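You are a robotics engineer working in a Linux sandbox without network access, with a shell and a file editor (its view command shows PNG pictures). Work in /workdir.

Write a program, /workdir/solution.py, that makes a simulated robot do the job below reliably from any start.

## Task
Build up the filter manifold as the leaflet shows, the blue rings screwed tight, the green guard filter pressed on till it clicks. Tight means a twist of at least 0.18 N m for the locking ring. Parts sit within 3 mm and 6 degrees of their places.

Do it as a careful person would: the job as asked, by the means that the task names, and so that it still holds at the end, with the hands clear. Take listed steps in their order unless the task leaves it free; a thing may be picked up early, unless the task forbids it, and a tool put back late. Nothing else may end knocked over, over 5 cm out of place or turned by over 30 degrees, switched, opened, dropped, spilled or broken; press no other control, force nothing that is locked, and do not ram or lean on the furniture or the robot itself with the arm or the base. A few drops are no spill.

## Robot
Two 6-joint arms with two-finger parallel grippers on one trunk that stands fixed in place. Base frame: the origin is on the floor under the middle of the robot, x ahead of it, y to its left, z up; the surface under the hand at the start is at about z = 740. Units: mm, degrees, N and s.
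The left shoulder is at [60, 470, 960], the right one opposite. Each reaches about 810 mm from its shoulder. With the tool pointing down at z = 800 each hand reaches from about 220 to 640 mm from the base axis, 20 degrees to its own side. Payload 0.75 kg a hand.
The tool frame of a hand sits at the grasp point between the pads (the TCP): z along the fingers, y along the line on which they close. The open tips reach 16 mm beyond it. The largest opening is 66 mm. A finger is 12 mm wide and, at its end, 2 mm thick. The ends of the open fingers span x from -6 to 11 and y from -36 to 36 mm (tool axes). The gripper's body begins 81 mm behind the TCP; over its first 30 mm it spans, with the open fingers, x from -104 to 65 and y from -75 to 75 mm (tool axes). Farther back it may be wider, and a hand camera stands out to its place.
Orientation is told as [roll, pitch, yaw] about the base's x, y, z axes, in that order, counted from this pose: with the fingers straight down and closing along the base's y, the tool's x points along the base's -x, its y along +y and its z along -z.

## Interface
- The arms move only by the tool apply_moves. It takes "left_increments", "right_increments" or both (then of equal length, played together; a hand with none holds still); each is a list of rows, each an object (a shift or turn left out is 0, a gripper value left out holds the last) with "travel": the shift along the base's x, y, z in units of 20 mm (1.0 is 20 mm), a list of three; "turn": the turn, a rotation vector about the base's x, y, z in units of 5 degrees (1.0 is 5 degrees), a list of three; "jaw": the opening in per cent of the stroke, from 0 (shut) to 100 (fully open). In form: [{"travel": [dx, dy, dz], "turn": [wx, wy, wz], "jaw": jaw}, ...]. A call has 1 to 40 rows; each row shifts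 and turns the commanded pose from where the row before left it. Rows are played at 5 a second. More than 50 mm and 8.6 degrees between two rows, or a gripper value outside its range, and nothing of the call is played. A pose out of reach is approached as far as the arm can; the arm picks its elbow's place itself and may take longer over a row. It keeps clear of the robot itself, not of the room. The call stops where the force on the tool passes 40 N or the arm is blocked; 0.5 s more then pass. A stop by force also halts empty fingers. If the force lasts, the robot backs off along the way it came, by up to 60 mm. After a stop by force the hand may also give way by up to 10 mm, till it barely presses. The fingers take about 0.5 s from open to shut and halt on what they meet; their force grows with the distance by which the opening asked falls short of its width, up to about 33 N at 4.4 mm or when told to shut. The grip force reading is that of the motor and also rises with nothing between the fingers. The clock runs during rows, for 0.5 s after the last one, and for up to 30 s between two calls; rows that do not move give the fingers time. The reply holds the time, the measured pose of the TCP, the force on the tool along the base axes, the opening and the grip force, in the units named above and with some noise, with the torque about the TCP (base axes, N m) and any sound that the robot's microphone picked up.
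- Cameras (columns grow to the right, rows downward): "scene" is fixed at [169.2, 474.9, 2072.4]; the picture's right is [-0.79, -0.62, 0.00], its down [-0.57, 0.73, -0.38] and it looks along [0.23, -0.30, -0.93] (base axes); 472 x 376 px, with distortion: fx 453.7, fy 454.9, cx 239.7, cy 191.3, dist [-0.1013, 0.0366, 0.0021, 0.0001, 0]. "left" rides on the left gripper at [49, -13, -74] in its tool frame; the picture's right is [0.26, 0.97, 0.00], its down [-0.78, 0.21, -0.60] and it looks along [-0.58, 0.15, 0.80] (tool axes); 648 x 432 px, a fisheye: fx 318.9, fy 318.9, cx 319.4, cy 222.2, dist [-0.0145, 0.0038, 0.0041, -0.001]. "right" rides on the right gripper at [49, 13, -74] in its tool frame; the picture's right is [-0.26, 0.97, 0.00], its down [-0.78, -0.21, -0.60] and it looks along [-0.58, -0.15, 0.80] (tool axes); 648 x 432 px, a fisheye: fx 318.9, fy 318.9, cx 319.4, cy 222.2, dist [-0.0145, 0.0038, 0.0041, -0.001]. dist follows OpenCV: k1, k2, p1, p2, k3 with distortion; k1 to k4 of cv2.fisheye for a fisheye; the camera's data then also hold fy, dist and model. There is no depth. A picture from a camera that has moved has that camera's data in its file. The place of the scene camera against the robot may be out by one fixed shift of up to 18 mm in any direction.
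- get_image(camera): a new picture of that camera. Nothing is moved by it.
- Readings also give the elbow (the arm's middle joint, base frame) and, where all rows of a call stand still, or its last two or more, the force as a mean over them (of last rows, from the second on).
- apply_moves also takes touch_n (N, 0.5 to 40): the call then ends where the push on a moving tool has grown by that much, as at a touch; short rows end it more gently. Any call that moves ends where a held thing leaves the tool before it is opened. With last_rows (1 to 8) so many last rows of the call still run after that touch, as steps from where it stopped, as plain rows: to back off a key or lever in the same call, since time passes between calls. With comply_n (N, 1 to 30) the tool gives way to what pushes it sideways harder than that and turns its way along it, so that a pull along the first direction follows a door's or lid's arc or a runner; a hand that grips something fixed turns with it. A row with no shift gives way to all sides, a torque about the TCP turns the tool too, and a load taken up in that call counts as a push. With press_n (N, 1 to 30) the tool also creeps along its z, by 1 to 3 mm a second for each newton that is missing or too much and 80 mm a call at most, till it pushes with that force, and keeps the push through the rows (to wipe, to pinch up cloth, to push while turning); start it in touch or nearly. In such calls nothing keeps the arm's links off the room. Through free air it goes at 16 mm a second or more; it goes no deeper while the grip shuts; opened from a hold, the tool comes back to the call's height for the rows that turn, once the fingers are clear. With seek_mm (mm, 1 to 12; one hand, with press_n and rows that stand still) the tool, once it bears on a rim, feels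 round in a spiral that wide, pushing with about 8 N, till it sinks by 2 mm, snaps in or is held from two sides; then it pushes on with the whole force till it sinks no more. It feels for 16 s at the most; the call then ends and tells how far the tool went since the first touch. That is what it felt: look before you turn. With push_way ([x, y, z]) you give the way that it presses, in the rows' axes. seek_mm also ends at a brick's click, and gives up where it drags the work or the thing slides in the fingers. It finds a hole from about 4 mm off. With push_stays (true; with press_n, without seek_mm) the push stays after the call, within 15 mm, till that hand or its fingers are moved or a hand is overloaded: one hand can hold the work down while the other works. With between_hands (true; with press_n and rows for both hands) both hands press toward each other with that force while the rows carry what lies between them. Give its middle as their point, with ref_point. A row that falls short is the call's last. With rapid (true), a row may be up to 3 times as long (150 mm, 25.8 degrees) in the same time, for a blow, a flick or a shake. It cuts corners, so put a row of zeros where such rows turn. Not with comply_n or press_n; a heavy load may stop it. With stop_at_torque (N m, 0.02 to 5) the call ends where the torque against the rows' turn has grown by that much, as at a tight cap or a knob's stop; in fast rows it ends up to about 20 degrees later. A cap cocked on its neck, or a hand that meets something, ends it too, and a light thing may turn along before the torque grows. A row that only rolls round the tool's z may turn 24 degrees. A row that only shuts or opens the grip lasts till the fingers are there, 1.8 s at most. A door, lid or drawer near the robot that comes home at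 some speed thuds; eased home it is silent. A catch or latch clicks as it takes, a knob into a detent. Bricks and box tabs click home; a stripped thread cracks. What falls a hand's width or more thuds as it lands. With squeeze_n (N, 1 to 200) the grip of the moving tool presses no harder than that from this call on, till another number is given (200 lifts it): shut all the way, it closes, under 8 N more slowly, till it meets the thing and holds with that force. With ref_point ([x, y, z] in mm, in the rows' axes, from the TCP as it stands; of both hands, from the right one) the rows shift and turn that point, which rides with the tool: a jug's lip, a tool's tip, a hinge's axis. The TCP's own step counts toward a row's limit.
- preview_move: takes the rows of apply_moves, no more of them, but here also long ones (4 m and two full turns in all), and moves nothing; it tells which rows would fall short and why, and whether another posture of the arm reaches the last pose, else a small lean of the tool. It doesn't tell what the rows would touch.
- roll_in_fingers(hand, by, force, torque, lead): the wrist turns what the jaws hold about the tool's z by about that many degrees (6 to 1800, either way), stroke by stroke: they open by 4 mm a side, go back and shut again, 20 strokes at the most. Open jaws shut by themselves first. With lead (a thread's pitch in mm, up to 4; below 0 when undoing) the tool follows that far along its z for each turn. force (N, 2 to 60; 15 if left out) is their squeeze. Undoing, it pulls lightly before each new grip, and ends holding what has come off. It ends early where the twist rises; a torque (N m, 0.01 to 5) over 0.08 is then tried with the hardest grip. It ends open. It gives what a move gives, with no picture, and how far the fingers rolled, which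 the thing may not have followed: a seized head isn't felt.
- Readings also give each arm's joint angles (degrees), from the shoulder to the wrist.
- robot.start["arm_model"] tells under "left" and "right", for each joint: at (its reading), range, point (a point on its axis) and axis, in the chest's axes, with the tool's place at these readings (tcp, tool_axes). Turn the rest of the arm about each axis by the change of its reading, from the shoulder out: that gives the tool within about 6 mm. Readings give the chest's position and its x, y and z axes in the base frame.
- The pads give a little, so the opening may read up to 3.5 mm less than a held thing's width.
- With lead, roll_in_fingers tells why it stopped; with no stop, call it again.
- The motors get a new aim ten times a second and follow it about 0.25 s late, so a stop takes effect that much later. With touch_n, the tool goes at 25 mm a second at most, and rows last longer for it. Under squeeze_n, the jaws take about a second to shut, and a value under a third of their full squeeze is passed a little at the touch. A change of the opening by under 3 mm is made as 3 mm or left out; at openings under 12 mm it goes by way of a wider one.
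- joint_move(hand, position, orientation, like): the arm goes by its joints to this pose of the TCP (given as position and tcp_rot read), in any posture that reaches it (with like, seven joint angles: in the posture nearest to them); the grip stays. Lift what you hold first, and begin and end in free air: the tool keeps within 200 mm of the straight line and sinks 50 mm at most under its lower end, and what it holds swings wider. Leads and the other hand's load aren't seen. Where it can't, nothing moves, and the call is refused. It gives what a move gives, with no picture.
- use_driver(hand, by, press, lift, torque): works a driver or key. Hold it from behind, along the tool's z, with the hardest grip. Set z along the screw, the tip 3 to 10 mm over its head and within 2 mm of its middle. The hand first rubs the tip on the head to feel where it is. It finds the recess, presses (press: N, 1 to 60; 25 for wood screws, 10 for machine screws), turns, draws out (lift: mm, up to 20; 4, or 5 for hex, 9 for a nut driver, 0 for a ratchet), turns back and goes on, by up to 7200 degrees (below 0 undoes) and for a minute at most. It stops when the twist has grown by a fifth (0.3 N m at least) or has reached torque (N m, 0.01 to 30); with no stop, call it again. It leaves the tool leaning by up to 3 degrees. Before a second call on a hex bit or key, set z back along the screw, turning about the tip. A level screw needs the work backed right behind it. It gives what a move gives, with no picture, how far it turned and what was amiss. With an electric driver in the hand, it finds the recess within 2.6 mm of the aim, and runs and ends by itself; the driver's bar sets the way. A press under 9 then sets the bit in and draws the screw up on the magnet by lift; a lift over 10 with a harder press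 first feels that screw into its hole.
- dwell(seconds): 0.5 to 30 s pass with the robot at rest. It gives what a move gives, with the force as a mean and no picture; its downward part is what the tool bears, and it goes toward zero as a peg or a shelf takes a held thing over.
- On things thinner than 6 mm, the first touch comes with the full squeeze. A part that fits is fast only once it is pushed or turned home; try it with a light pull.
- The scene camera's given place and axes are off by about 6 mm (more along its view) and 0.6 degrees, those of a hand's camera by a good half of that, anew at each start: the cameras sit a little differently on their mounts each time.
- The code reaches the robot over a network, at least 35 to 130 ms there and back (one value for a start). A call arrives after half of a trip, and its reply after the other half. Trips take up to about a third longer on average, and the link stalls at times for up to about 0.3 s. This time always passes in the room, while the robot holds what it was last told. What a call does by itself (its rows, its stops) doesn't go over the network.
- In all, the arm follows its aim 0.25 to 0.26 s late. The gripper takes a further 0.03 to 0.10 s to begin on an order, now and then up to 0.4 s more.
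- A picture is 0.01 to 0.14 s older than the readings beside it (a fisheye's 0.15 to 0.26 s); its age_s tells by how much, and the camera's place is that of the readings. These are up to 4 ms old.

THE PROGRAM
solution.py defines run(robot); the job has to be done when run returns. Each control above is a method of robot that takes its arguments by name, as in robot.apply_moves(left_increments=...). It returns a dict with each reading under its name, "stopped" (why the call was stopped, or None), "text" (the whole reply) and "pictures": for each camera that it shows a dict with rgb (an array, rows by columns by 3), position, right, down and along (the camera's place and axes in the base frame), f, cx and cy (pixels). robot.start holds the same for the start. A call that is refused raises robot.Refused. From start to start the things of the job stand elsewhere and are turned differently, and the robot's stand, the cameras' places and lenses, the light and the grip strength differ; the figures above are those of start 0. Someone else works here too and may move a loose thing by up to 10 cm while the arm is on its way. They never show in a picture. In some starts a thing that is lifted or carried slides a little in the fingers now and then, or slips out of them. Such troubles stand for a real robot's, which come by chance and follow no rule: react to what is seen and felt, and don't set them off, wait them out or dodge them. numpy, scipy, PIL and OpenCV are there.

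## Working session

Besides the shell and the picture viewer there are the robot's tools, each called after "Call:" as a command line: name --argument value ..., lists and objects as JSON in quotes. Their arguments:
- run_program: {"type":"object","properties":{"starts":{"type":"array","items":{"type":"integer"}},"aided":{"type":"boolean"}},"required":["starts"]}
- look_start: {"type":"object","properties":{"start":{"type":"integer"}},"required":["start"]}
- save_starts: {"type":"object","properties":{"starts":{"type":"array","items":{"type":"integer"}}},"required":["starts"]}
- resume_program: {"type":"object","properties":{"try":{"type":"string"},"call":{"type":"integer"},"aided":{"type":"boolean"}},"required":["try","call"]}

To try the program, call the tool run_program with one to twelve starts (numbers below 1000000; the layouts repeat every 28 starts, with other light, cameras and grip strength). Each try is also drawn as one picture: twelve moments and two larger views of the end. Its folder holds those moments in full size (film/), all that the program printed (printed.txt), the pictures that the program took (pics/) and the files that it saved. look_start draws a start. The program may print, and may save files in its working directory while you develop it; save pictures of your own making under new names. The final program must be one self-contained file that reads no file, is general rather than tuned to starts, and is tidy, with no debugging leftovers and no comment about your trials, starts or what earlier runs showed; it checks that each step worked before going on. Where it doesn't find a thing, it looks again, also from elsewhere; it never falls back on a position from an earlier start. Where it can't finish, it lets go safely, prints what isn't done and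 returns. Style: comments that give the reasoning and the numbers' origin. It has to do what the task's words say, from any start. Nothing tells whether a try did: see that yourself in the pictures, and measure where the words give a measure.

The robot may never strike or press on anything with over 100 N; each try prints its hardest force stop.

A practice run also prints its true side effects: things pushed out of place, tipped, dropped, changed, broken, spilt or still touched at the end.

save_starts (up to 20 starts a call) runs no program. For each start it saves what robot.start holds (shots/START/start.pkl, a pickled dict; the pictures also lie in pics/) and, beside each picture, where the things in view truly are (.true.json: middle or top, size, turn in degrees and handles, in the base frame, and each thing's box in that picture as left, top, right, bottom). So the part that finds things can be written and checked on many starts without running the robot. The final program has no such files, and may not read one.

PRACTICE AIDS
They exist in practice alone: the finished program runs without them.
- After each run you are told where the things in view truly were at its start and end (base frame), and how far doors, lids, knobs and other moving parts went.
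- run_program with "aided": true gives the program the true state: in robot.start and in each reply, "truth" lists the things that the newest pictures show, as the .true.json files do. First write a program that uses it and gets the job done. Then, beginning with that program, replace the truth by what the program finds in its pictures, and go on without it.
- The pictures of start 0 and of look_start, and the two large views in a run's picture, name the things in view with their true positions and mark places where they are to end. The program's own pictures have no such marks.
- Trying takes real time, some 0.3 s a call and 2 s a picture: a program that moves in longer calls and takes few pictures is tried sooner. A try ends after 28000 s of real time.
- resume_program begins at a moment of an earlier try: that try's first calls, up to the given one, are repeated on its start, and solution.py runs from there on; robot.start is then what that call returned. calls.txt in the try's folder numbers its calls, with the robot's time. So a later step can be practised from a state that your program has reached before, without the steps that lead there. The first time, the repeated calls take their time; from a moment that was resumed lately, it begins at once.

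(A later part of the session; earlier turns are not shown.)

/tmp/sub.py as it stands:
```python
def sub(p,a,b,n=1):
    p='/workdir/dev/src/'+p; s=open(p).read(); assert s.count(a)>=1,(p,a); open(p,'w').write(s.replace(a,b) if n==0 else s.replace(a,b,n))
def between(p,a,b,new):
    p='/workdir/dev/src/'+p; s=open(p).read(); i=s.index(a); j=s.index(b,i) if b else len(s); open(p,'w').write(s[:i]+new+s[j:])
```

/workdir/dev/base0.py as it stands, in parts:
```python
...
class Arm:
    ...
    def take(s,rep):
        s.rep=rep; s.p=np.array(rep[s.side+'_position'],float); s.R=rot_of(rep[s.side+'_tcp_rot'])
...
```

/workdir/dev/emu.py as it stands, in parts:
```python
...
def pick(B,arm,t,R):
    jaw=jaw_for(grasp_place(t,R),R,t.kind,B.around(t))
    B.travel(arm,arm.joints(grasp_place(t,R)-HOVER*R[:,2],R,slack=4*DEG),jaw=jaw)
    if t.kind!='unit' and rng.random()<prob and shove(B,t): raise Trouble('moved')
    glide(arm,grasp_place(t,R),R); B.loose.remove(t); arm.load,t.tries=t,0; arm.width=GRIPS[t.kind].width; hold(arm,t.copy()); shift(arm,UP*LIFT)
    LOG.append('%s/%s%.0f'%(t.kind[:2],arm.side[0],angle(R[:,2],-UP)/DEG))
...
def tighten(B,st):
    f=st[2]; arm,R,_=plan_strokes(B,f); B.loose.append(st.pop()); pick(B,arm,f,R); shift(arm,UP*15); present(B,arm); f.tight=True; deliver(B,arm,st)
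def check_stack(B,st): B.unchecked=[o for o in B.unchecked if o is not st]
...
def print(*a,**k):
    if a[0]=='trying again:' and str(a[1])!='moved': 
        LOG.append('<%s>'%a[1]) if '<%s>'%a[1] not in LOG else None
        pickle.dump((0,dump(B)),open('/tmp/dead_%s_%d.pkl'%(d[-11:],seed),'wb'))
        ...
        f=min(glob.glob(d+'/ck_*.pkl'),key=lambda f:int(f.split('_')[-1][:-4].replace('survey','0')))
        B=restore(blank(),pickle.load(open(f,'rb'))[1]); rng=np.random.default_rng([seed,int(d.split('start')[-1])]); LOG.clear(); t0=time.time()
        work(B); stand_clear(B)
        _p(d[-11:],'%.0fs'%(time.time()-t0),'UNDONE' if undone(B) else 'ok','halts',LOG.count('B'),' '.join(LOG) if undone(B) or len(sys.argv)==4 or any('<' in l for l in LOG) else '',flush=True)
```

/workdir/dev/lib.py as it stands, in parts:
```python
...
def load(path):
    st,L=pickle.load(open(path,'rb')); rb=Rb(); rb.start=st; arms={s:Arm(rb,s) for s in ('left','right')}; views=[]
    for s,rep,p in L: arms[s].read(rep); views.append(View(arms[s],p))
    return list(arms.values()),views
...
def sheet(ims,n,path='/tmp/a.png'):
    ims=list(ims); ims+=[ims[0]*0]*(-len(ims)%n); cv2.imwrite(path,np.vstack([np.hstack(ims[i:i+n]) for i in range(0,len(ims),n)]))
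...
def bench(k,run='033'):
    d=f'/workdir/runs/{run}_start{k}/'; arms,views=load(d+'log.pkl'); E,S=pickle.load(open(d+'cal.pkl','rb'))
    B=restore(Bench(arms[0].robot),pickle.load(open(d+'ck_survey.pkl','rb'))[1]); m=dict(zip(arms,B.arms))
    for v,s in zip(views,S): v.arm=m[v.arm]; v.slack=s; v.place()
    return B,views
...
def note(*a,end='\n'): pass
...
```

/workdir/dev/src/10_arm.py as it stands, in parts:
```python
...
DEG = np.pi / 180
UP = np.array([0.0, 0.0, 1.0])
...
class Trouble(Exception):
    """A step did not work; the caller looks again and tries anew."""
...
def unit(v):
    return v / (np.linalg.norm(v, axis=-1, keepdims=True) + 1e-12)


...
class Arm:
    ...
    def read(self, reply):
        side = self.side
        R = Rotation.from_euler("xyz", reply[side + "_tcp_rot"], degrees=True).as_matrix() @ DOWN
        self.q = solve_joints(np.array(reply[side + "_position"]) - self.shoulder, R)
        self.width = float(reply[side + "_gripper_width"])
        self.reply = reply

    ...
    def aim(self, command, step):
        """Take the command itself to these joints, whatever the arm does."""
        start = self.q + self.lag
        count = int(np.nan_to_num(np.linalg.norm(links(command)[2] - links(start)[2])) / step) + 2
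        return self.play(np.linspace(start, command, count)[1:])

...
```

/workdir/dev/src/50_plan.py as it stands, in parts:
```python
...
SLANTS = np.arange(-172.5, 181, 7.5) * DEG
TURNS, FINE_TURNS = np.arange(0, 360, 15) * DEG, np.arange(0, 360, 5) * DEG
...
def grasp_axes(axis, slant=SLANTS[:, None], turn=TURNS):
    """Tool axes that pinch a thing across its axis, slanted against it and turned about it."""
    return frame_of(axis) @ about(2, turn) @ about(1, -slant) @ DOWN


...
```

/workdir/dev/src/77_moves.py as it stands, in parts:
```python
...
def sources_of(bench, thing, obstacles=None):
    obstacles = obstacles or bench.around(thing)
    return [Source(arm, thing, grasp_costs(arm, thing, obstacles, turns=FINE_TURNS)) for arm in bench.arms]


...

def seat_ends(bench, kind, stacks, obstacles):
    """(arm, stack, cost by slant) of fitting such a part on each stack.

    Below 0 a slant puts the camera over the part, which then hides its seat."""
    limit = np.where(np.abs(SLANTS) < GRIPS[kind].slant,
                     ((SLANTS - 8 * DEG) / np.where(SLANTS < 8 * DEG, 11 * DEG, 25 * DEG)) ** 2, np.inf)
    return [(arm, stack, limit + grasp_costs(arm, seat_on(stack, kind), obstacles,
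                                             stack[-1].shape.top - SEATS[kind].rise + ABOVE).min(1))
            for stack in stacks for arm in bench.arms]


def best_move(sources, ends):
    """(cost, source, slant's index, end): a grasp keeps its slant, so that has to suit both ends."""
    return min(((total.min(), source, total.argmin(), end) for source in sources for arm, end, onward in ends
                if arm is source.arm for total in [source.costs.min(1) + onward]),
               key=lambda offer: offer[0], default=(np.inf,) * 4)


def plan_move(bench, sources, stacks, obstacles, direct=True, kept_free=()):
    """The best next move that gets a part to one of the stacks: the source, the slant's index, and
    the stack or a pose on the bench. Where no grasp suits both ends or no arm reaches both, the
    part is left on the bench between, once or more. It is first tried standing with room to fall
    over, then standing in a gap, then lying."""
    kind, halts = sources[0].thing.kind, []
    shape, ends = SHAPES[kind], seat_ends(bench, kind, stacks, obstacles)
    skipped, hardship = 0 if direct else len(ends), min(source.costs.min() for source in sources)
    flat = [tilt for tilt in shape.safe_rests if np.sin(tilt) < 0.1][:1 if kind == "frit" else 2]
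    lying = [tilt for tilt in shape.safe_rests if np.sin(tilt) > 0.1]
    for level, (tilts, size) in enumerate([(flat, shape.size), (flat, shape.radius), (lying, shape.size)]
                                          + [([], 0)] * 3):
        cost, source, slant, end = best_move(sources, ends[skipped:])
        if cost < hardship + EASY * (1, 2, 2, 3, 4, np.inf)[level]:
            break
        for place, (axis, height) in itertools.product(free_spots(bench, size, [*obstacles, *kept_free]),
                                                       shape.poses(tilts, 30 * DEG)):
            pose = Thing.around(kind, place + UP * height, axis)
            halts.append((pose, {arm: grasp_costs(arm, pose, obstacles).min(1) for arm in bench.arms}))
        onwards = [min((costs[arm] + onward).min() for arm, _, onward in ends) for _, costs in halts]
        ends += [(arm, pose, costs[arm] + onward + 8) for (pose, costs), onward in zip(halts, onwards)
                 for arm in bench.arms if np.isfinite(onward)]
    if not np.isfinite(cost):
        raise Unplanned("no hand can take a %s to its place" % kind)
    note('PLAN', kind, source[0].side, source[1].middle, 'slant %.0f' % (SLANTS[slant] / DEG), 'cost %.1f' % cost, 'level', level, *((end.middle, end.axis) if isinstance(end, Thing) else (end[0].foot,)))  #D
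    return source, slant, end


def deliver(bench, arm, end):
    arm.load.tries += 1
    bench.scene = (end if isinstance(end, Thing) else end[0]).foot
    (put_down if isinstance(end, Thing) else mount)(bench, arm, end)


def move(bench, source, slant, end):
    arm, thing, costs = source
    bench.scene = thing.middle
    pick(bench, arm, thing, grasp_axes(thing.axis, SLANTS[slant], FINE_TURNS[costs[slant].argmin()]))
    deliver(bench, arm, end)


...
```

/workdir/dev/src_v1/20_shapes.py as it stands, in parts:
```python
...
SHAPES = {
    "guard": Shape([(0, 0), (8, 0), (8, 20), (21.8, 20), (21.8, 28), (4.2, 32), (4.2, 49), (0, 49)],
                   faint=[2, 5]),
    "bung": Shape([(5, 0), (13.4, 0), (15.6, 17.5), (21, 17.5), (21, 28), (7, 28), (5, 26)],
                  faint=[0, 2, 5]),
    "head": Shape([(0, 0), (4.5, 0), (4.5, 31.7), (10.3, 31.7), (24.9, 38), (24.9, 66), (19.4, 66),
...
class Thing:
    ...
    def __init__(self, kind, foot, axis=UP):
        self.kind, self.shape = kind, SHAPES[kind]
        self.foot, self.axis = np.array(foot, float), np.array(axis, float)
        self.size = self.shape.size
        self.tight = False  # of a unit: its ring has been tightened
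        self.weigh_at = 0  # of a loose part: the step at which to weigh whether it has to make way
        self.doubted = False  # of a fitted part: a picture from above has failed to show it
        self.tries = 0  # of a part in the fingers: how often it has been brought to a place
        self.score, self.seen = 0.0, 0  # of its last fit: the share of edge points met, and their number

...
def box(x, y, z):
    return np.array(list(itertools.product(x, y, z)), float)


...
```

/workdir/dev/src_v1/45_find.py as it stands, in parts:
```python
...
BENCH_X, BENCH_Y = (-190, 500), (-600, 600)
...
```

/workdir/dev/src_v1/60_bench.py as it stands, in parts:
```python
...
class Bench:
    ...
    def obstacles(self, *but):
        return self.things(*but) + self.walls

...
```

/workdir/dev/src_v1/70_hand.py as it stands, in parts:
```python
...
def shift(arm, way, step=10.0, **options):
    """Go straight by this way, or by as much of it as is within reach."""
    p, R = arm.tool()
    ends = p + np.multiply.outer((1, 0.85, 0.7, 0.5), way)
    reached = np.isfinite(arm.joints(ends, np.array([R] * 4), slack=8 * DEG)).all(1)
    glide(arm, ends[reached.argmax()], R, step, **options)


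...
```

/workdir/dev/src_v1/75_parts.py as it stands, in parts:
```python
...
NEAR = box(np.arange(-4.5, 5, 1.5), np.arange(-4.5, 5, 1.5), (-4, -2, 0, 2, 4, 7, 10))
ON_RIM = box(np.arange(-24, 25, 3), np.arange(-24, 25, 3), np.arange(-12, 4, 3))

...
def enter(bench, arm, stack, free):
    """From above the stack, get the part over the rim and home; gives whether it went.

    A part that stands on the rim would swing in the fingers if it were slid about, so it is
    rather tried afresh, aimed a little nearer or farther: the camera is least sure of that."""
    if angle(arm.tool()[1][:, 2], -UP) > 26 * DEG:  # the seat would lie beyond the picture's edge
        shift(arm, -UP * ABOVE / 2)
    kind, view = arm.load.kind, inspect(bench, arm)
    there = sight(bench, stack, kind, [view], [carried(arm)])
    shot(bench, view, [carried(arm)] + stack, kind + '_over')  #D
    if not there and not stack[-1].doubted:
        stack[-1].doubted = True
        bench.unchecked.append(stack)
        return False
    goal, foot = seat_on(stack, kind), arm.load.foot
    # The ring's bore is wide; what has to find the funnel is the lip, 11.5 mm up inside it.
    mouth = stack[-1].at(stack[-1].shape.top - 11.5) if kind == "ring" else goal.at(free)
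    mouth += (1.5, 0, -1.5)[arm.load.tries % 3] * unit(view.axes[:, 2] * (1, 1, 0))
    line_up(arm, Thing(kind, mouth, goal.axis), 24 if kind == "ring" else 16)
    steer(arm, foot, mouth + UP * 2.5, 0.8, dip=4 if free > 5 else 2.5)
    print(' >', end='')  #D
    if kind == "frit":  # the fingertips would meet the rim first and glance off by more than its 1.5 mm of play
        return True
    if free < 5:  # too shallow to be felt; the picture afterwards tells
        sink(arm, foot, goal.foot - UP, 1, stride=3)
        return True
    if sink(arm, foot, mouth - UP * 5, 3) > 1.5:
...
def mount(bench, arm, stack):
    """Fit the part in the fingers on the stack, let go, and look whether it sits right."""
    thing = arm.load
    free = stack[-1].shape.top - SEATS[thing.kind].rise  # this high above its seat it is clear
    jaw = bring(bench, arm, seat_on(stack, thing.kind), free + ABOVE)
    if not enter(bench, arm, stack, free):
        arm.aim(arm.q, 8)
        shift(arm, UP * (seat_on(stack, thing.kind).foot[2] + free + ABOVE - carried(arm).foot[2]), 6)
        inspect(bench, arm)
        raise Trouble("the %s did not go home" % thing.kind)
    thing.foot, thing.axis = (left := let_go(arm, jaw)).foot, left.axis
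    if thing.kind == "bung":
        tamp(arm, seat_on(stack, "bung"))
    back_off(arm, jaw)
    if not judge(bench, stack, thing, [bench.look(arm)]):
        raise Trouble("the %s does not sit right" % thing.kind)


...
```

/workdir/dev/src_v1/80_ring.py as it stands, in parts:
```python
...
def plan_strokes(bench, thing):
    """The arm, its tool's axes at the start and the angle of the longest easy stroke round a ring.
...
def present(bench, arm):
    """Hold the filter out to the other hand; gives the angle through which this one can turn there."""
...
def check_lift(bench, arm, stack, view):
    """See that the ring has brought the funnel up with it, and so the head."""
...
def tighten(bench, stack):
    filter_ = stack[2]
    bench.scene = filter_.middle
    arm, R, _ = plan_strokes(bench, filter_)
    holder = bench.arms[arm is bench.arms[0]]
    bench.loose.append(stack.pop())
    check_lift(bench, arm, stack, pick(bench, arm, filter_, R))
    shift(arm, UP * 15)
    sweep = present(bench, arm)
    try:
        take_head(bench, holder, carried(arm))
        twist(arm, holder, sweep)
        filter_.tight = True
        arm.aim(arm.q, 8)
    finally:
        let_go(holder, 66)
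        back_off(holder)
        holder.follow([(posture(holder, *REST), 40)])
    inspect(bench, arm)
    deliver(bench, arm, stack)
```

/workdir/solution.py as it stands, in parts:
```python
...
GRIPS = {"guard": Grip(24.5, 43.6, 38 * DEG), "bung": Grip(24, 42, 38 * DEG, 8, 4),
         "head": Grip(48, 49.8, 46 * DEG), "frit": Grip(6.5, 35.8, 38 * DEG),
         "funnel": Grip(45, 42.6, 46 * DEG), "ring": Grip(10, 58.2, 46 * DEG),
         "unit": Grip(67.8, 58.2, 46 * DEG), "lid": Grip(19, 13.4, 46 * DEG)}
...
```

```bash
cd /workdir; grep -c "ring did not go home" runs/04[4-9]*/printed.txt | grep -v ":0"; for f in $(grep -l "ring did not go home" runs/04[4-9]*/printed.txt); do echo "#### $f"; grep -B5 -A9 "ring did not go home" $f | grep -v "route\|^--" | sed -E 's/^.{0,400}(.{170}>.*)$/..\1/' | cut -c1-330 | head -40; done
```

```text
runs/044_start70/printed.txt:2
runs/047_start74/printed.txt:3
runs/047_start79/printed.txt:3
#### runs/044_start70/printed.txt
inspect [ 1.5 -0.2  0.5] deg 0.3 0.82 w 58.10
inspect [ 1.9 -0.   0.6] deg 0.2 0.82 w 58.10
 sight funnel [-0.1  0.5 -0.3] deg 0.4 0.77 170
...4 2.0|-5)(-0.8 1.6 2.1|-2)(-0.4 1.6 2.1|-2)(-0.1 -0.1 2.3|-3)(-0.1 -0.1 2.2|-1)(-0.1 -0.1 2.1|-0)(0.1 -0.2 2.1|-2)(-0.0 -0.1 1.9|-2)(-0.3 -0.0 1.6|-1)(-0.3 -0.0 1.4|-2) >(-0.3 -0.0 8.9|-2)(-0.5 0.3 4.7|-1)(0.3 -0.1 4.1|1)inspect [2.  0.3 0.3] deg 0.1 0.82 w 58.10
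trying again: the ring did not go home
PLAN ring left [ 6.   0.3 12.4] slant 45 cost 4.9 level 0 [434.6 -62.1 741.7]
inspect [1.8 0.3 0.4] deg 0.0 0.82 w 58.10
 sight funnel [-0.6 -1.5  0.2] deg 0.3 0.75 148
(0.2 0.3 23.2|-0)(-1.7 0.1 5.6|-1)(-0.7 0.1 0.8|-0) >(-0.7 0.1 8.3|-0)(-0.1 0.4 4.4|-0)(0.5 0.5 4.6|2)(1.3 1.3 3.1|3)(1.3 0.9 2.7|3)inspect [1.2 0.3 0.3] deg 6.0 0.78 w 58.10
trying again: the ring did not go home
PLAN ring left [ 5.1  0.3 12.4] slant 38 cost 5.2 level 0 [434.6 -62.1 741.7]
inspect [1.5 0.4 0.5] deg 0.0 0.77 w 58.10
 sight funnel [-0.8 -0.6  0.5] deg 0.4 0.68 148
...1 0.8 5.0|-1)(-0.1 -0.0 -0.5|0) >(0.8 1.5 49.7|0)(0.1 1.4 40.3|-2)(0.1 0.8 33.2|-0)(-1.3 1.1 24.4|-0)(-0.3 1.4 16.6|0)(-0.5 1.5 8.9|-0)(-1.5 1.3 1.3|-1)(-1.2 1.9 0.2|1) >end [-1.2  1.9 -1.3] {'None'}
 sight funnel [-3.1  2.8  0.3] deg 0.3 0.49 198
PLACED ring [ 4.1 -1.3 -1.6] deg 0.4 0.79 114 1
 sight funnel [ 2.5 -0.6 -0.7] deg 0.4 0.64 357
PLACED ring [ 1.4 -0.6 -0.9] deg 0.4 0.84 279 2
#### runs/047_start74/printed.txt
inspect [-0.   0.4  0.5] deg 0.3 0.66 w 57.20
inspect [ 0.2  0.4 -0.1] deg 0.1 0.67 w 57.20
 sight funnel [-0.3  1.3  0.3] deg 0.4 0.66 144
(1.5 2.1 19.7|-8)(-1.0 0.3 5.4|-8)(-0.7 0.1 3.7|-6)(-1.2 -0.0 -1.9|-6)(-0.8 0.1 -0.9|-4)(-0.7 0.1 -0.6|-5) >(-0.7 0.1 6.9|-5)(0.9 1.4 4.0|-3)(2.1 1.8 3.9|0)(-0.2 2.1 4.1|-1)inspect [ 0.3  0.8 -0.1] deg 0.1 0.67 w 57.20
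trying again: the ring did not go home
PLAN ring left [ 4.   0.8 12.2] slant 30 cost 4.4 level 0 [388.1 -55.  740.7]
inspect [ 0.8  0.4 -0.1] deg 0.3 0.66 w 57.20
 sight funnel [-0.2 -0.3  1.1] deg 1.4 0.64 127
(1.7 -0.1 21.3|-8)(0.6 -1.4 8.5|-7)(-0.0 -0.5 3.5|-7)(0.5 -0.1 2.2|-5)(0.1 -0.1 1.9|-7)(-0.6 -0.2 0.2|-7) >(-0.6 -0.2 7.7|-7)(0.2 0.1 3.7|-5)(0.8 1.5 3.2|-3)(0.2 1.8 3.1|-1)inspect [0.7 0.6 0.1] deg 0.2 0.68 w 57.20
trying again: the ring did not go home
PLAN ring left [ 4.5  0.6 12.4] slant 30 cost 4.5 level 0 [388.1 -55.  740.7]
inspect [ 0.6  0.5 -0.1] deg 0.0 0.67 w 57.20
 sight funnel [-0.2  0.5  0.6] deg 0.6 0.65 122
(-0.0 -1.4 22.5|-0)(-1.0 -1.7 4.4|-2)(-0.7 0.1 4.4|-0)(-0.3 -0.1 0.5|-1) >(-0.3 -0.1 8.0|-1)(1.2 -0.2 5.0|0)(0.8 0.1 2.2|1)(0.8 0.3 2.2|1)(0.0 0.2 2.3|0)inspect [ 0.9  0.9 -0.3] deg 0.1 0.66 w 57.20
trying again: the ring did not go home
PLAN ring left [ 4.6  0.9 12. ] slant 30 cost 18.2 level 1 [330.  300.  748.5] [0. 0. 1.]
inspect [0.4 0.5 0. ] deg 0.1 0.67 w 57.20
(-2.3 0.3 17.1|-1)(-1.4 -0.7 11.9|-1)(-2.2 -0.5 6.3|-0)(0.1 1.1 3.6|9)(0.2 1.1 3.5|11)left [ 1.7  0.1 -0.2] 0.73 1
== DONE carry_on call 831 t 1279.3 cpu 101
PLAN ring left [331.7 300.  748.3] slant 38 cost 7.4 [388.1 -55.  740.7]
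hover [-0.   0.8  0.2] deg 0.3 0.73
(2.9 -5.3 10.1|1)(0.1 -0.2 4.3|-1)(-0.0 0.6 1.4|-1)shut [0.5 1.3 1.7] 57.20
#### runs/047_start79/printed.txt
inspect [0.6 0.8 0.6] deg 0.1 0.73 w 57.30
inspect [0.1 0.7 1.3] deg 0.7 0.72 w 57.30
 sight funnel [ 0.1 -1.2  0. ] deg 0.2 0.80 142
(-2.0 0.6 11.0|-9)(-2.2 0.6 2.6|-7)(-0.4 0.7 3.0|-4)(-0.2 0.8 3.1|-1)(-0.3 0.9 1.6|-4)(-0.2 0.7 0.9|-3) >(-0.2 0.7 8.4|-3)(0.6 1.5 8.0|2)inspect [-0.1  0.5  5. ] deg 2.6 0.71 w 57.30
trying again: the ring did not go home
PLAN ring left [ 3.6  0.5 17.4] slant 22 cost 2.1 level 0 [445.3  39.9 741.2]
inspect [-0.1  0.7  5.2] deg 0.3 0.73 w 57.30
 sight funnel [ 0.7 -0.2  0.5] deg 0.4 0.74 136
(0.1 3.0 23.9|-1)(-1.8 -0.1 6.8|1)(-0.7 -0.1 2.8|-1)(-0.2 -0.1 1.8|0)(0.2 -0.3 0.0|-0) >(0.2 -0.3 7.5|-0)(0.2 -0.5 4.5|-0)(1.2 0.8 4.1|2)inspect [-0.3  0.6  5.3] deg 0.3 0.72 w 57.30
trying again: the ring did not go home
PLAN ring left [ 3.3  0.6 17.7] slant 22 cost 2.1 level 0 [445.3  39.9 741.2]
inspect [-0.   0.6  5.3] deg 0.2 0.72 w 57.30
 sight funnel [-0.3 -0.1  0.3] deg 0.2 0.76 144
(-0.5 -1.4 22.8|0)(-1.5 -1.1 7.6|0)(0.5 0.6 4.0|0)(-0.2 0.6 1.4|-1) >(-0.2 0.6 8.9|-1)(-0.3 0.4 3.7|0)(1.4 1.2 4.0|3)inspect [0.  0.4 5.3] deg 0.0 0.72 w 57.30
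trying again: the ring did not go home
PLAN ring left [ 3.6  0.4 17.6] slant 22 cost 12.4 level 1 [330.  -40.  748.5] [0. 0. 1.]
inspect [0.2 0.7 5.4] deg 0.3 0.73 w 57.30
(1.7 -0.4 18.4|-1)(-0.6 -1.0 12.8|-0)(0.1 -1.3 7.6|-0)(0.5 -1.2 4.7|1)(1.4 -1.1 3.4|3)left [ 0.3 -2.3  0.1] 0.76 1
== DONE carry_on call 841 t 1278.0 cpu 115
PLAN ring left [330.3 -42.3 748.6] slant 22 cost 3.2 [445.3  39.9 741.2]
hover [ 0.3  0.1 -0.1] deg 0.4 0.77
(-4.5 2.7 11.4|0)(-0.3 0.1 3.3|1)(0.2 -0.0 1.0|0)shut [1.6 0.4 2. ] 57.70
inspect [1.4 0.9 0.8] deg 0.5 0.67 w 57.70
```

```bash
cd /workdir; cat dev/calls.py; head -c 600 runs/052_start139/calls.txt; cat runs/052_start139/printed.txt; ls runs/052_start139/pics/*.png | wc -l; python3 - <<'E'
import glob,json,os,cv2,numpy as np
P=sorted(glob.glob('/workdir/runs/052_start139/pics/*.png'),key=lambda p:int(os.path.basename(p).split('_')[0]))
print([ (os.path.basename(p)[:-4], np.round(json.load(open(p[:-4]+'.json'))['position']).astype(int).tolist()) for p in P[-95:]])
E
```

```text
import sys,glob,pickle,numpy as np
np.set_printoptions(precision=1,suppress=True,linewidth=220)
L=pickle.load(open(glob.glob(f'/workdir/runs/{sys.argv[1]}*/calls.pkl')[0],'rb')); a,b=int(sys.argv[2]),int(sys.argv[3])
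cmd={}
for n,k,kw,rep in L:
    if not cmd and n>=a-1 and 'left_position' in rep:
        for s in('left','right'): cmd[s]=np.array(rep[s+'_position'])
    if a<=n<=b and cmd:
        if k!='apply_moves': print(n,k,kw); continue
        s='left' if 'left_increments' in kw else 'right'; rows=kw[s+'_increments']
        d=sum(np.array(r.get('travel',[0,0,0]))*20. for r in rows); t=sum(np.array(r.get('turn',[0,0,0]))*5. for r in rows)
        cmd[s]=cmd[s]+d; p=np.array(rep[s+'_position'])
        print(n,s[0],len(rows),'d',d,'t',t.round(),'jaw',rows[0].get('jaw') and round(rows[0]['jaw']),'p',p,'c-p',cmd[s]-p,'F',np.array(rep[s+'_contact_force']).round(),'q',np.array(rep[s+'_joint angles'])[[0,1,3,4,5,6]],'w',rep[s+'_gripper_width'],rep['stopped'] or '',rep.get('heard') or '')
1 4.2 s apply_moves
2 6.5 s apply_moves
3 6.6 s get_image
4 8.6 s apply_moves
5 8.6 s get_image
6 10.8 s apply_moves
7 10.8 s get_image
8 13.4 s apply_moves
9 13.4 s get_image
10 15.4 s apply_moves
11 15.5 s get_image
12 17.5 s apply_moves
13 17.5 s get_image
14 21.5 s apply_moves
15 21.6 s get_image
16 25.0 s apply_moves
17 25.0 s get_image
18 28.6 s apply_moves
19 28.7 s get_image
20 30.9 s apply_moves
21 30.9 s get_image
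22 34.1 s apply_moves
23 35.9 s apply_moves
24 35.9 s get_image
25 37.9 s apply_moves
26 38.0 s get_image
27 40.0 s apply_moves
28 40.0 s get_image
29 42.6 s apply_moves
30trying again: the unit did not go home
trying again: the unit did not stay where it was put
trying again: the lid did not go home
trying again: the lid did not go home
the manifold is built up
184
[('543_right', [404, -163, 900]), ('545_right', [424, -151, 908]), ('555_right', [422, -155, 923]), ('558_left', [364, 6, 862]), ('565_left', [392, -33, 862]), ('569_left', [462, 175, 965]), ('583_left', [425, 199, 983]), ('585_left', [471, 508, 884]), ('596_left', [491, 510, 864]), ('598_left', [481, 167, 1031]), ('624_left', [465, 173, 990]), ('626_left', [441, 130, 981]), ('681_left', [542, 241, 974]), ('683_left', [442, 136, 973]), ('689_left', [467, 135, 953]), ('692_left', [390, 106, 1191]), ('694_right', [307, -13, 1092]), ('696_right', [327, 19, 1087]), ('713_left', [359, 147, 1176]), ('715_left', [471, 180, 974]), ('731_left', [451, 190, 974]), ('733_left', [500, 413, 848]), ('740_left', [481, 451, 835]), ('744_left', [455, 59, 970]), ('760_left', [412, 64, 943]), ('762_left', [412, -1, 930]), ('954_left', [410, 71, 933]), ('956_left', [472, 39, 992]), ('962_left', [509, 47, 983]), ('967_left', [418, 195, 1155]), ('969_right', [301, -9, 1104]), ('971_right', [324, 19, 1098]), ('1001_left', [425, 197, 1150]), ('1005_left', [509, 56, 990]), ('1018_left', [508, 63, 995]), ('1020_left', [474, 434, 920]), ('1030_left', [511, 447, 907]), ('1032_left', [389, 448, 934]), ('1034_left', [342, 409, 1009]), ('1036_left', [296, 244, 985]), ('1038_left', [480, 248, 1000]), ('1040_left', [483, 451, 913]), ('1046_left', [459, 411, 908]), ('1049_left', [450, 36, 929]), ('1070_left', [410, 40, 937]), ('1072_left', [470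, 38, 997]), ('1080_left', [510, 50, 983]), ('1084_left', [418, 192, 1159]), ('1086_right', [300, -12, 1111]), ('1088_right', [324, 19, 1097]), ('1097_left', [421, 194, 1157]), ('1102_left', [511, 57, 985]), ('1121_left', [464, 64, 990]), ('1123_left', [611, 373, 827]), ('1141_left', [651, 350, 820]), ('1143_left', [393, 16, 832]), ('1153_left', [348, 23, 821]), ('1156_right', [354, -43, 827]), ('1175_right', [393, -24, 830]), ('1178_right', [470, -100, 988]), ('1199_right', [440, -128, 948]), ('1201_right', [526, -178, 943]), ('1252_right', [410, -26, 937]), ('1254_right', [526, -178, 944]), ('1260_right', [527, -138, 924]), ('1264_right', [437, -202, 1065]), ('1266_left', [311, 19, 1099]), ('1268_left', [333, -15, 1092]), ('1288_right', [370, -207, 1090]), ('1291_right', [459, -102, 934]), ('1307_right', [438, -127, 942]), ('1309_right', [481, -257, 866]), ('1317_right', [494, -224, 848]), ('1320_right', [473, -98, 994]), ('1330_right', [466, -104, 999]), ('1333_right', [470, -102, 997]), ('1346_right', [467, -105, 1002]), ('1349_right', [470, -103, 996]), ('1367_right', [443, -128, 1015]), ('1370_left', [314, -9, 836]), ('1380_left', [340, -47, 837]), ('1383_left', [458, 176, 998]), ('1397_left', [425, 204, 1008]), ('1400_right', [512, -442, 821]), ('1406_right', [480, -410, 827]), ('1409_right', [468, -3, 968]), ('1435_right', [428, -40, 979]), ('1437_right', [390, -122, 979]), ('1439_right', [482, -206, 973]), ('1441_right', [445, -81, 974]), ('1443_right', [374, 24, 975]), ('1445_right', [415, 46, 974]), ('1448_left', [460, 207, 1039]), ('1451_right', [470, -164, 922]), ('1453_right', [531, -234, 893])]
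```

```bash
cd /workdir; python3 - <<'E'
exec(open('/workdir/dev/lib.py').read())
d='/workdir/runs/052_start139/pics/'
ims=[cv2.imread(d+n+'.png')[::-1,::-1] for n in ('1005_left','1018_left','1020_left','1030_left','1032_left','1040_left')]
sheet(ims,2)
E
```

```text
(no output)
```

View /tmp/a.png

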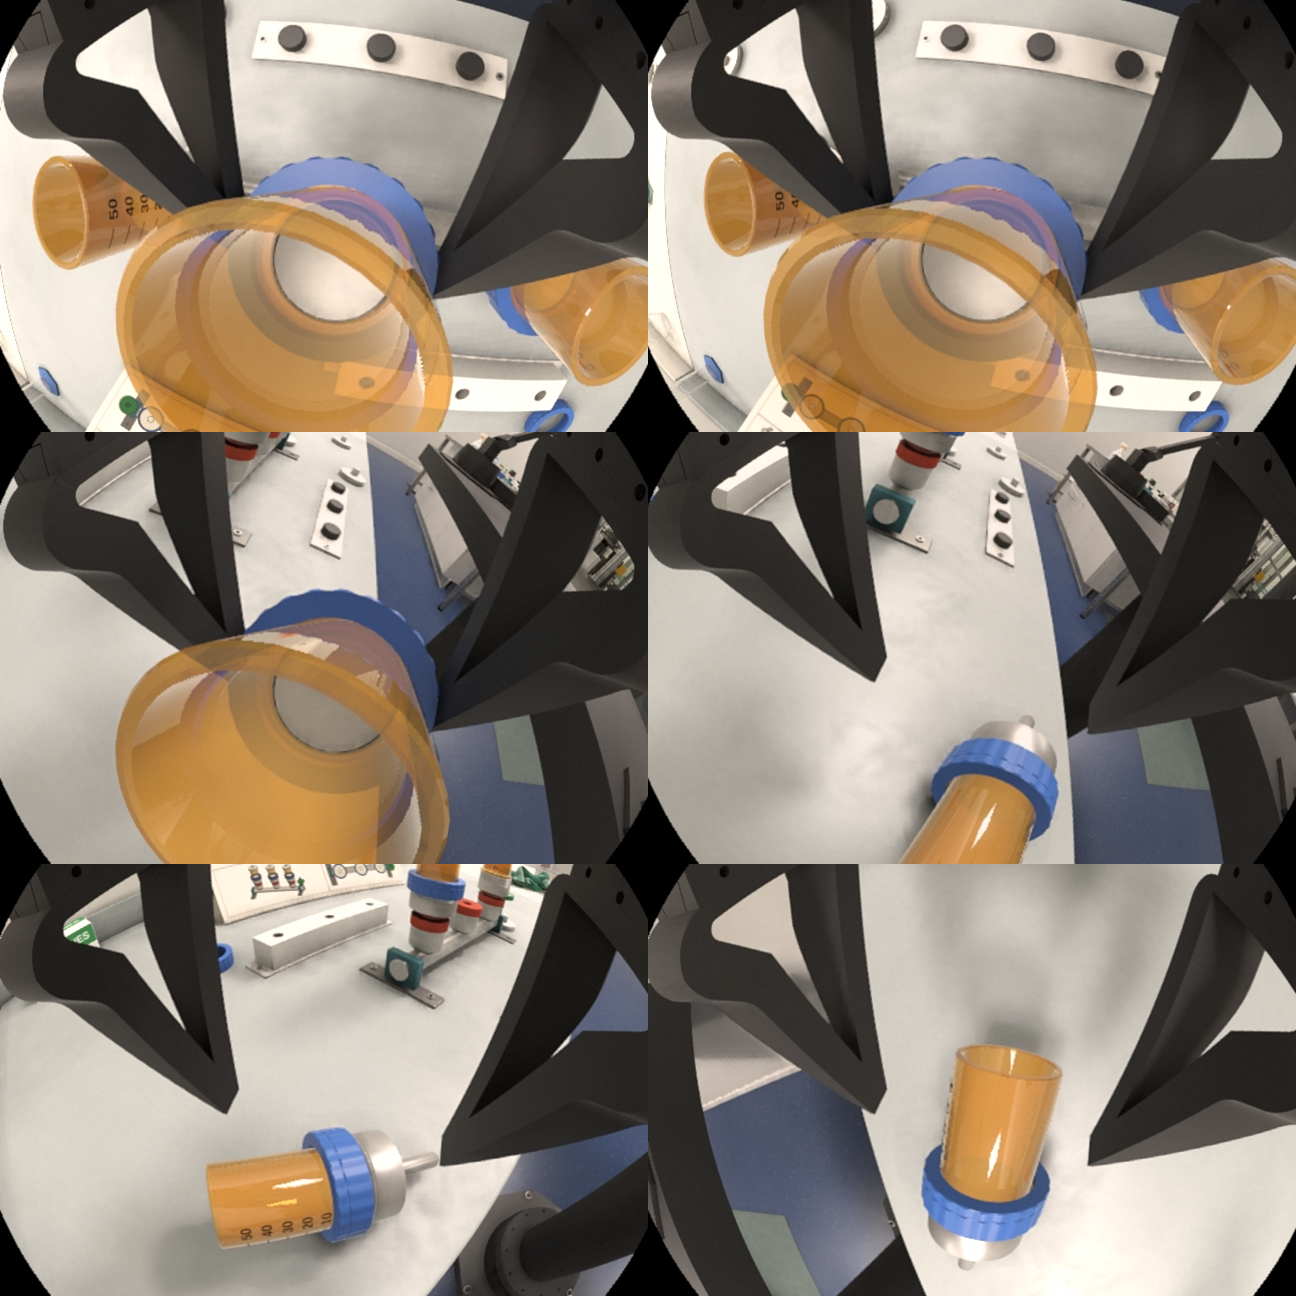

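```bash
cd /workdir/dev; python3 - <<'E'
exec(open('/workdir/dev/lib.py').read())
for k,s in SHAPES.items(): print(k,np.round(np.array(s.safe_rests)/DEG),round(s.size))
E
cat > /tmp/e.py <<'E'
exec(open('/tmp/sub.py').read())
sub('75_parts.py','''ON_RIM = box(''','''# Aims for one try after another (mm along the camera's view and across it). Rings and lids tend to
# land too near, by so much, and their next try is aimed farther still.
AIMS, SHORT = [(0, 0), (-1.4, 0), (1.4, 0), (0, 1.1), (0, -1.1)], {"ring": 0.5, "lid": 1.2}
ON_RIM = box(''')
sub('75_parts.py','''    rather tried afresh, aimed a little nearer or farther: the camera is least sure of that."""''','''    rather tried afresh with another aim."""''')
sub('75_parts.py','''    mouth += (1.5, 0, -1.5)[arm.load.tries % 3] * unit(view.axes[:, 2] * (1, 1, 0))
''','''    ahead, (along, across) = unit(view.axes[:, 2] * (1, 1, 0)), AIMS[stack[-1].misses % len(AIMS)]
    mouth += ahead * (SHORT[kind] - along if kind in SHORT else along) + np.cross(UP, ahead) * across
''')
sub('75_parts.py','''    if not enter(bench, arm, stack, free):
        arm.aim(arm.q, 8)
''','''    if not enter(bench, arm, stack, free):
        stack[-1].misses += 1
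        arm.aim(arm.q, 8)
''')
sub('20_shapes.py','''        self.tries = 0 ''','''        self.misses = 0  # of a fitted part: how often the next one has failed to go on it
        self.tries = 0 ''')
sub('80_ring.py','''    arm, R, _ = plan_strokes(bench, filter_)
    holder = bench.arms[arm is bench.arms[0]]
    bench.loose.append(stack.pop())
    check_lift(bench, arm, stack, pick(bench, arm, filter_, R))
''','''    obstacles = bench.obstacles(filter_)
    cost, source, slant, _ = best_move(sources_of(bench, filter_, obstacles),
                                       seat_ends(bench, "unit", [stack[:2]], obstacles))
    if not np.isfinite(cost):
        raise Trouble("no hand can lift this filter out")
    arm, holder = source.arm, source.arm.other
    note('LIFTOUT', arm.side, 'slant %.0f' % (SLANTS[slant] / DEG), cost)  #D
    bench.loose.append(stack.pop())
    check_lift(bench, arm, stack, take(bench, source, slant))
''')
sub('77_moves.py','''def move(bench, source, slant, end):
    arm, thing, costs = source
    bench.scene = thing.middle
    pick(bench, arm, thing, grasp_axes(thing.axis, SLANTS[slant], FINE_TURNS[costs[slant].argmin()]))
    deliver(bench, arm, end)
''','''def take(bench, source, slant):
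    arm, thing, costs = source
    bench.scene = thing.middle
    return pick(bench, arm, thing, grasp_axes(thing.axis, SLANTS[slant], FINE_TURNS[costs[slant].argmin()]))


def move(bench, source, slant, end):
    take(bench, source, slant)
    deliver(bench, source.arm, end)
''')
sub('80_ring.py','''    filter_ = stack[2]
    bench.scene = filter_.middle
''','''    filter_ = stack[2]
''')
sub('77_moves.py','''def seat_ends(''','''def halt_cost(bench, pose):
    """What it costs to leave a part so: more for a barrel on its side that could roll over the
    bench's edge within 250 mm."""
    edge = (pose.middle - bench.origin) @ bench.frame[:, 0] - BENCH_X[0]
    return 8 + 25 * (abs(pose.axis[2]) < 0.3) * max(0, abs(pose.axis @ bench.frame[:, 1]) - edge / 250)


def seat_ends(''')
sub('77_moves.py','''        ends += [(arm, pose, costs[arm] + onward + 8) for (pose, costs), onward in zip(halts, onwards)
                 for arm in bench.arms if np.isfinite(onward)]''','''        ends += [(arm, pose, costs[arm] + onward + halt_cost(bench, pose))
                 for (pose, costs), onward in zip(halts, onwards) for arm in bench.arms if np.isfinite(onward)]''')
s=open('/workdir/dev/emu.py').read()
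s=s.replace("f=st[2]; arm,R,_=plan_strokes(B,f); B.loose.append(st.pop()); pick(B,arm,f,R); shift(arm,UP*15); present(B,arm);","f=st[2]; o=B.obstacles(f); c,src,sl,_=best_move(sources_of(B,f,o),seat_ends(B,'unit',[st[:2]],o)); arm=src.arm; B.loose.append(st.pop()); take(B,src,sl); shift(arm,UP*15); sw=present(B,arm); UN.append('%s%.0f(%.0f)%.0f'%(arm.side[0],SLANTS[sl]/DEG,c,sw/DEG));")
s=s.replace("LOG=[]\n","LOG=[]; UN=[]\n").replace("LOG.clear();","LOG.clear(); UN.clear();").replace("LOG.count('B'),","LOG.count('B'),*UN,")
open('/workdir/dev/emu.py','w').write(s)
E
python3 /tmp/e.py; export OMP_NUM_THREADS=1 OPENBLAS_NUM_THREADS=1; (timeout 570 python3 emu.py 0 0 044_start56 043_start57 043_start62 048_start91 042_start36 043_start69 044_start66 > /tmp/ea.txt 2>&1 &) ; timeout 570 python3 emu.py 0 0 048_start83 047_start74 047_start79 048_start80 048_start81 048_start82 047_start76 > /tmp/eb.txt 2>&1; sleep 10; cat /tmp/ea.txt /tmp/eb.txt
```

```text
guard [  0.  55. 130.] 33
bung [  0.  67. 180.] 25
head [ 62.  90. 180.] 41
frit [  0. 180.] 18
funnel [  0.  93. 180.] 39
ring [  0.  90. 180.] 30
unit [ 62.  78.  90.  98. 180.] 70
lid [  0. 143. 180.] 28
cup [  0.  90. 180.] 22
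nipple [  0.  90. 104. 180.] 16
044_start56 45s ok halts 2 l7(1)75 l15(2)75 r30(2)75 
043_start57 65s ok halts 4 l7(1)75 l7(1)75 r22(1)75 
043_start62 42s ok halts 4 l7(1)75 l30(3)75 r38(2)75 
048_start91 53s ok halts 3 l7(1)75 l15(2)75 r30(2)75 
042_start36 75s ok halts 4 l0(1)75 l7(1)75 r15(1)75 
043_start69 56s ok halts 3 l7(1)75 l15(3)75 r15(1)75 
044_start66 40s ok halts 3 l7(1)75 l7(3)75 r15(1)75 
048_start83 54s ok halts 5 l15(1)75 l38(5)75 r30(2)75 fu/r38 B he/l29 B gu/r38 bu/l15 bu/l23 bu/l15 B bu/l38 he/l13 he/l29 he/l19 fr/l14 fr/r23 fr/l22 fu/l30 fu/r30 fu/r45 ri/l15 [90] un/l15 ri/l38 [30] un/l38 ri/l45 B ri/r38 [90] un/r30 li/r30 <no clear way for the right arm> li/l38 li/r30 B li/l38
047_start74 77s ok halts 2 l7(1)75 l7(2)75 r7(1)75 
047_start79 62s ok halts 4 l7(1)75 l0(1)75 r30(2)75 
048_start80 33s ok halts 2 l7(1)75 l7(3)75 r15(1)75 
048_start81 47s ok halts 3 l7(1)75 l7(2)75 r15(1)75 
048_start82 36s ok halts 1 l7(1)75 l7(2)75 r15(1)75 
047_start76 60s ok halts 2 l7(1)75 l0(1)75 r30(2)75 
```

```bash
cd /workdir/dev; cat > /tmp/e.py <<'E'
exec(open('/tmp/sub.py').read())
sub('77_moves.py','''    Below 0 a slant puts the camera over the part, which then hides its seat."""
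    limit = np.where(np.abs(SLANTS) < GRIPS[kind].slant,
                     ((SLANTS - 8 * DEG) / np.where(SLANTS < 8 * DEG, 11 * DEG, 25 * DEG)) ** 2, np.inf)
''','''    Too little slant puts the camera over the part, which then hides its seat: a whole filter soonest."""
    spare = SLANTS / DEG - (15 if kind == "unit" else 8)
    limit = np.where(np.abs(SLANTS) < GRIPS[kind].slant, (spare / np.where(spare < 0, 11, 25)) ** 2, np.inf)
''')
E
python3 /tmp/e.py; python3 emu.py 0 0 048_start82; python3 build.py final; python3 lint.py ../solution.py; cp ../solution.py final_v3.py; diff final_v2.py final_v3.py | grep -c '^[<>]'
```

```text
048_start82 34s ok halts 1 l15(1)75 l15(2)75 r15(1)75 gu/r8 bu/l8 bu/l8 bu/l23 he/l6 he/l22 he/l30 fr/l0 fr/r8 fr/l7 fu/r15 fu/r30 fu/l45 ri/l8 [120] un/l15 ri/l15 [75] un/l15 ri/l45 [105] un/r15 li/r15 li/r30 li/r0 B li/l23
unused top ['run']
unused methods []
unused attrs set()
__init__ never given faint
__init__ never given soft
__init__ never given axis
long [] lines 2489
['            print("trying again:", trouble)', '            print("trying again:", trouble)', '            print("%s broke off: %r" % (part.__name__, error))', '    print("not done: " + ", ".join(undone(bench)) if undone(bench) else "the manifold is built up")']
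48
```

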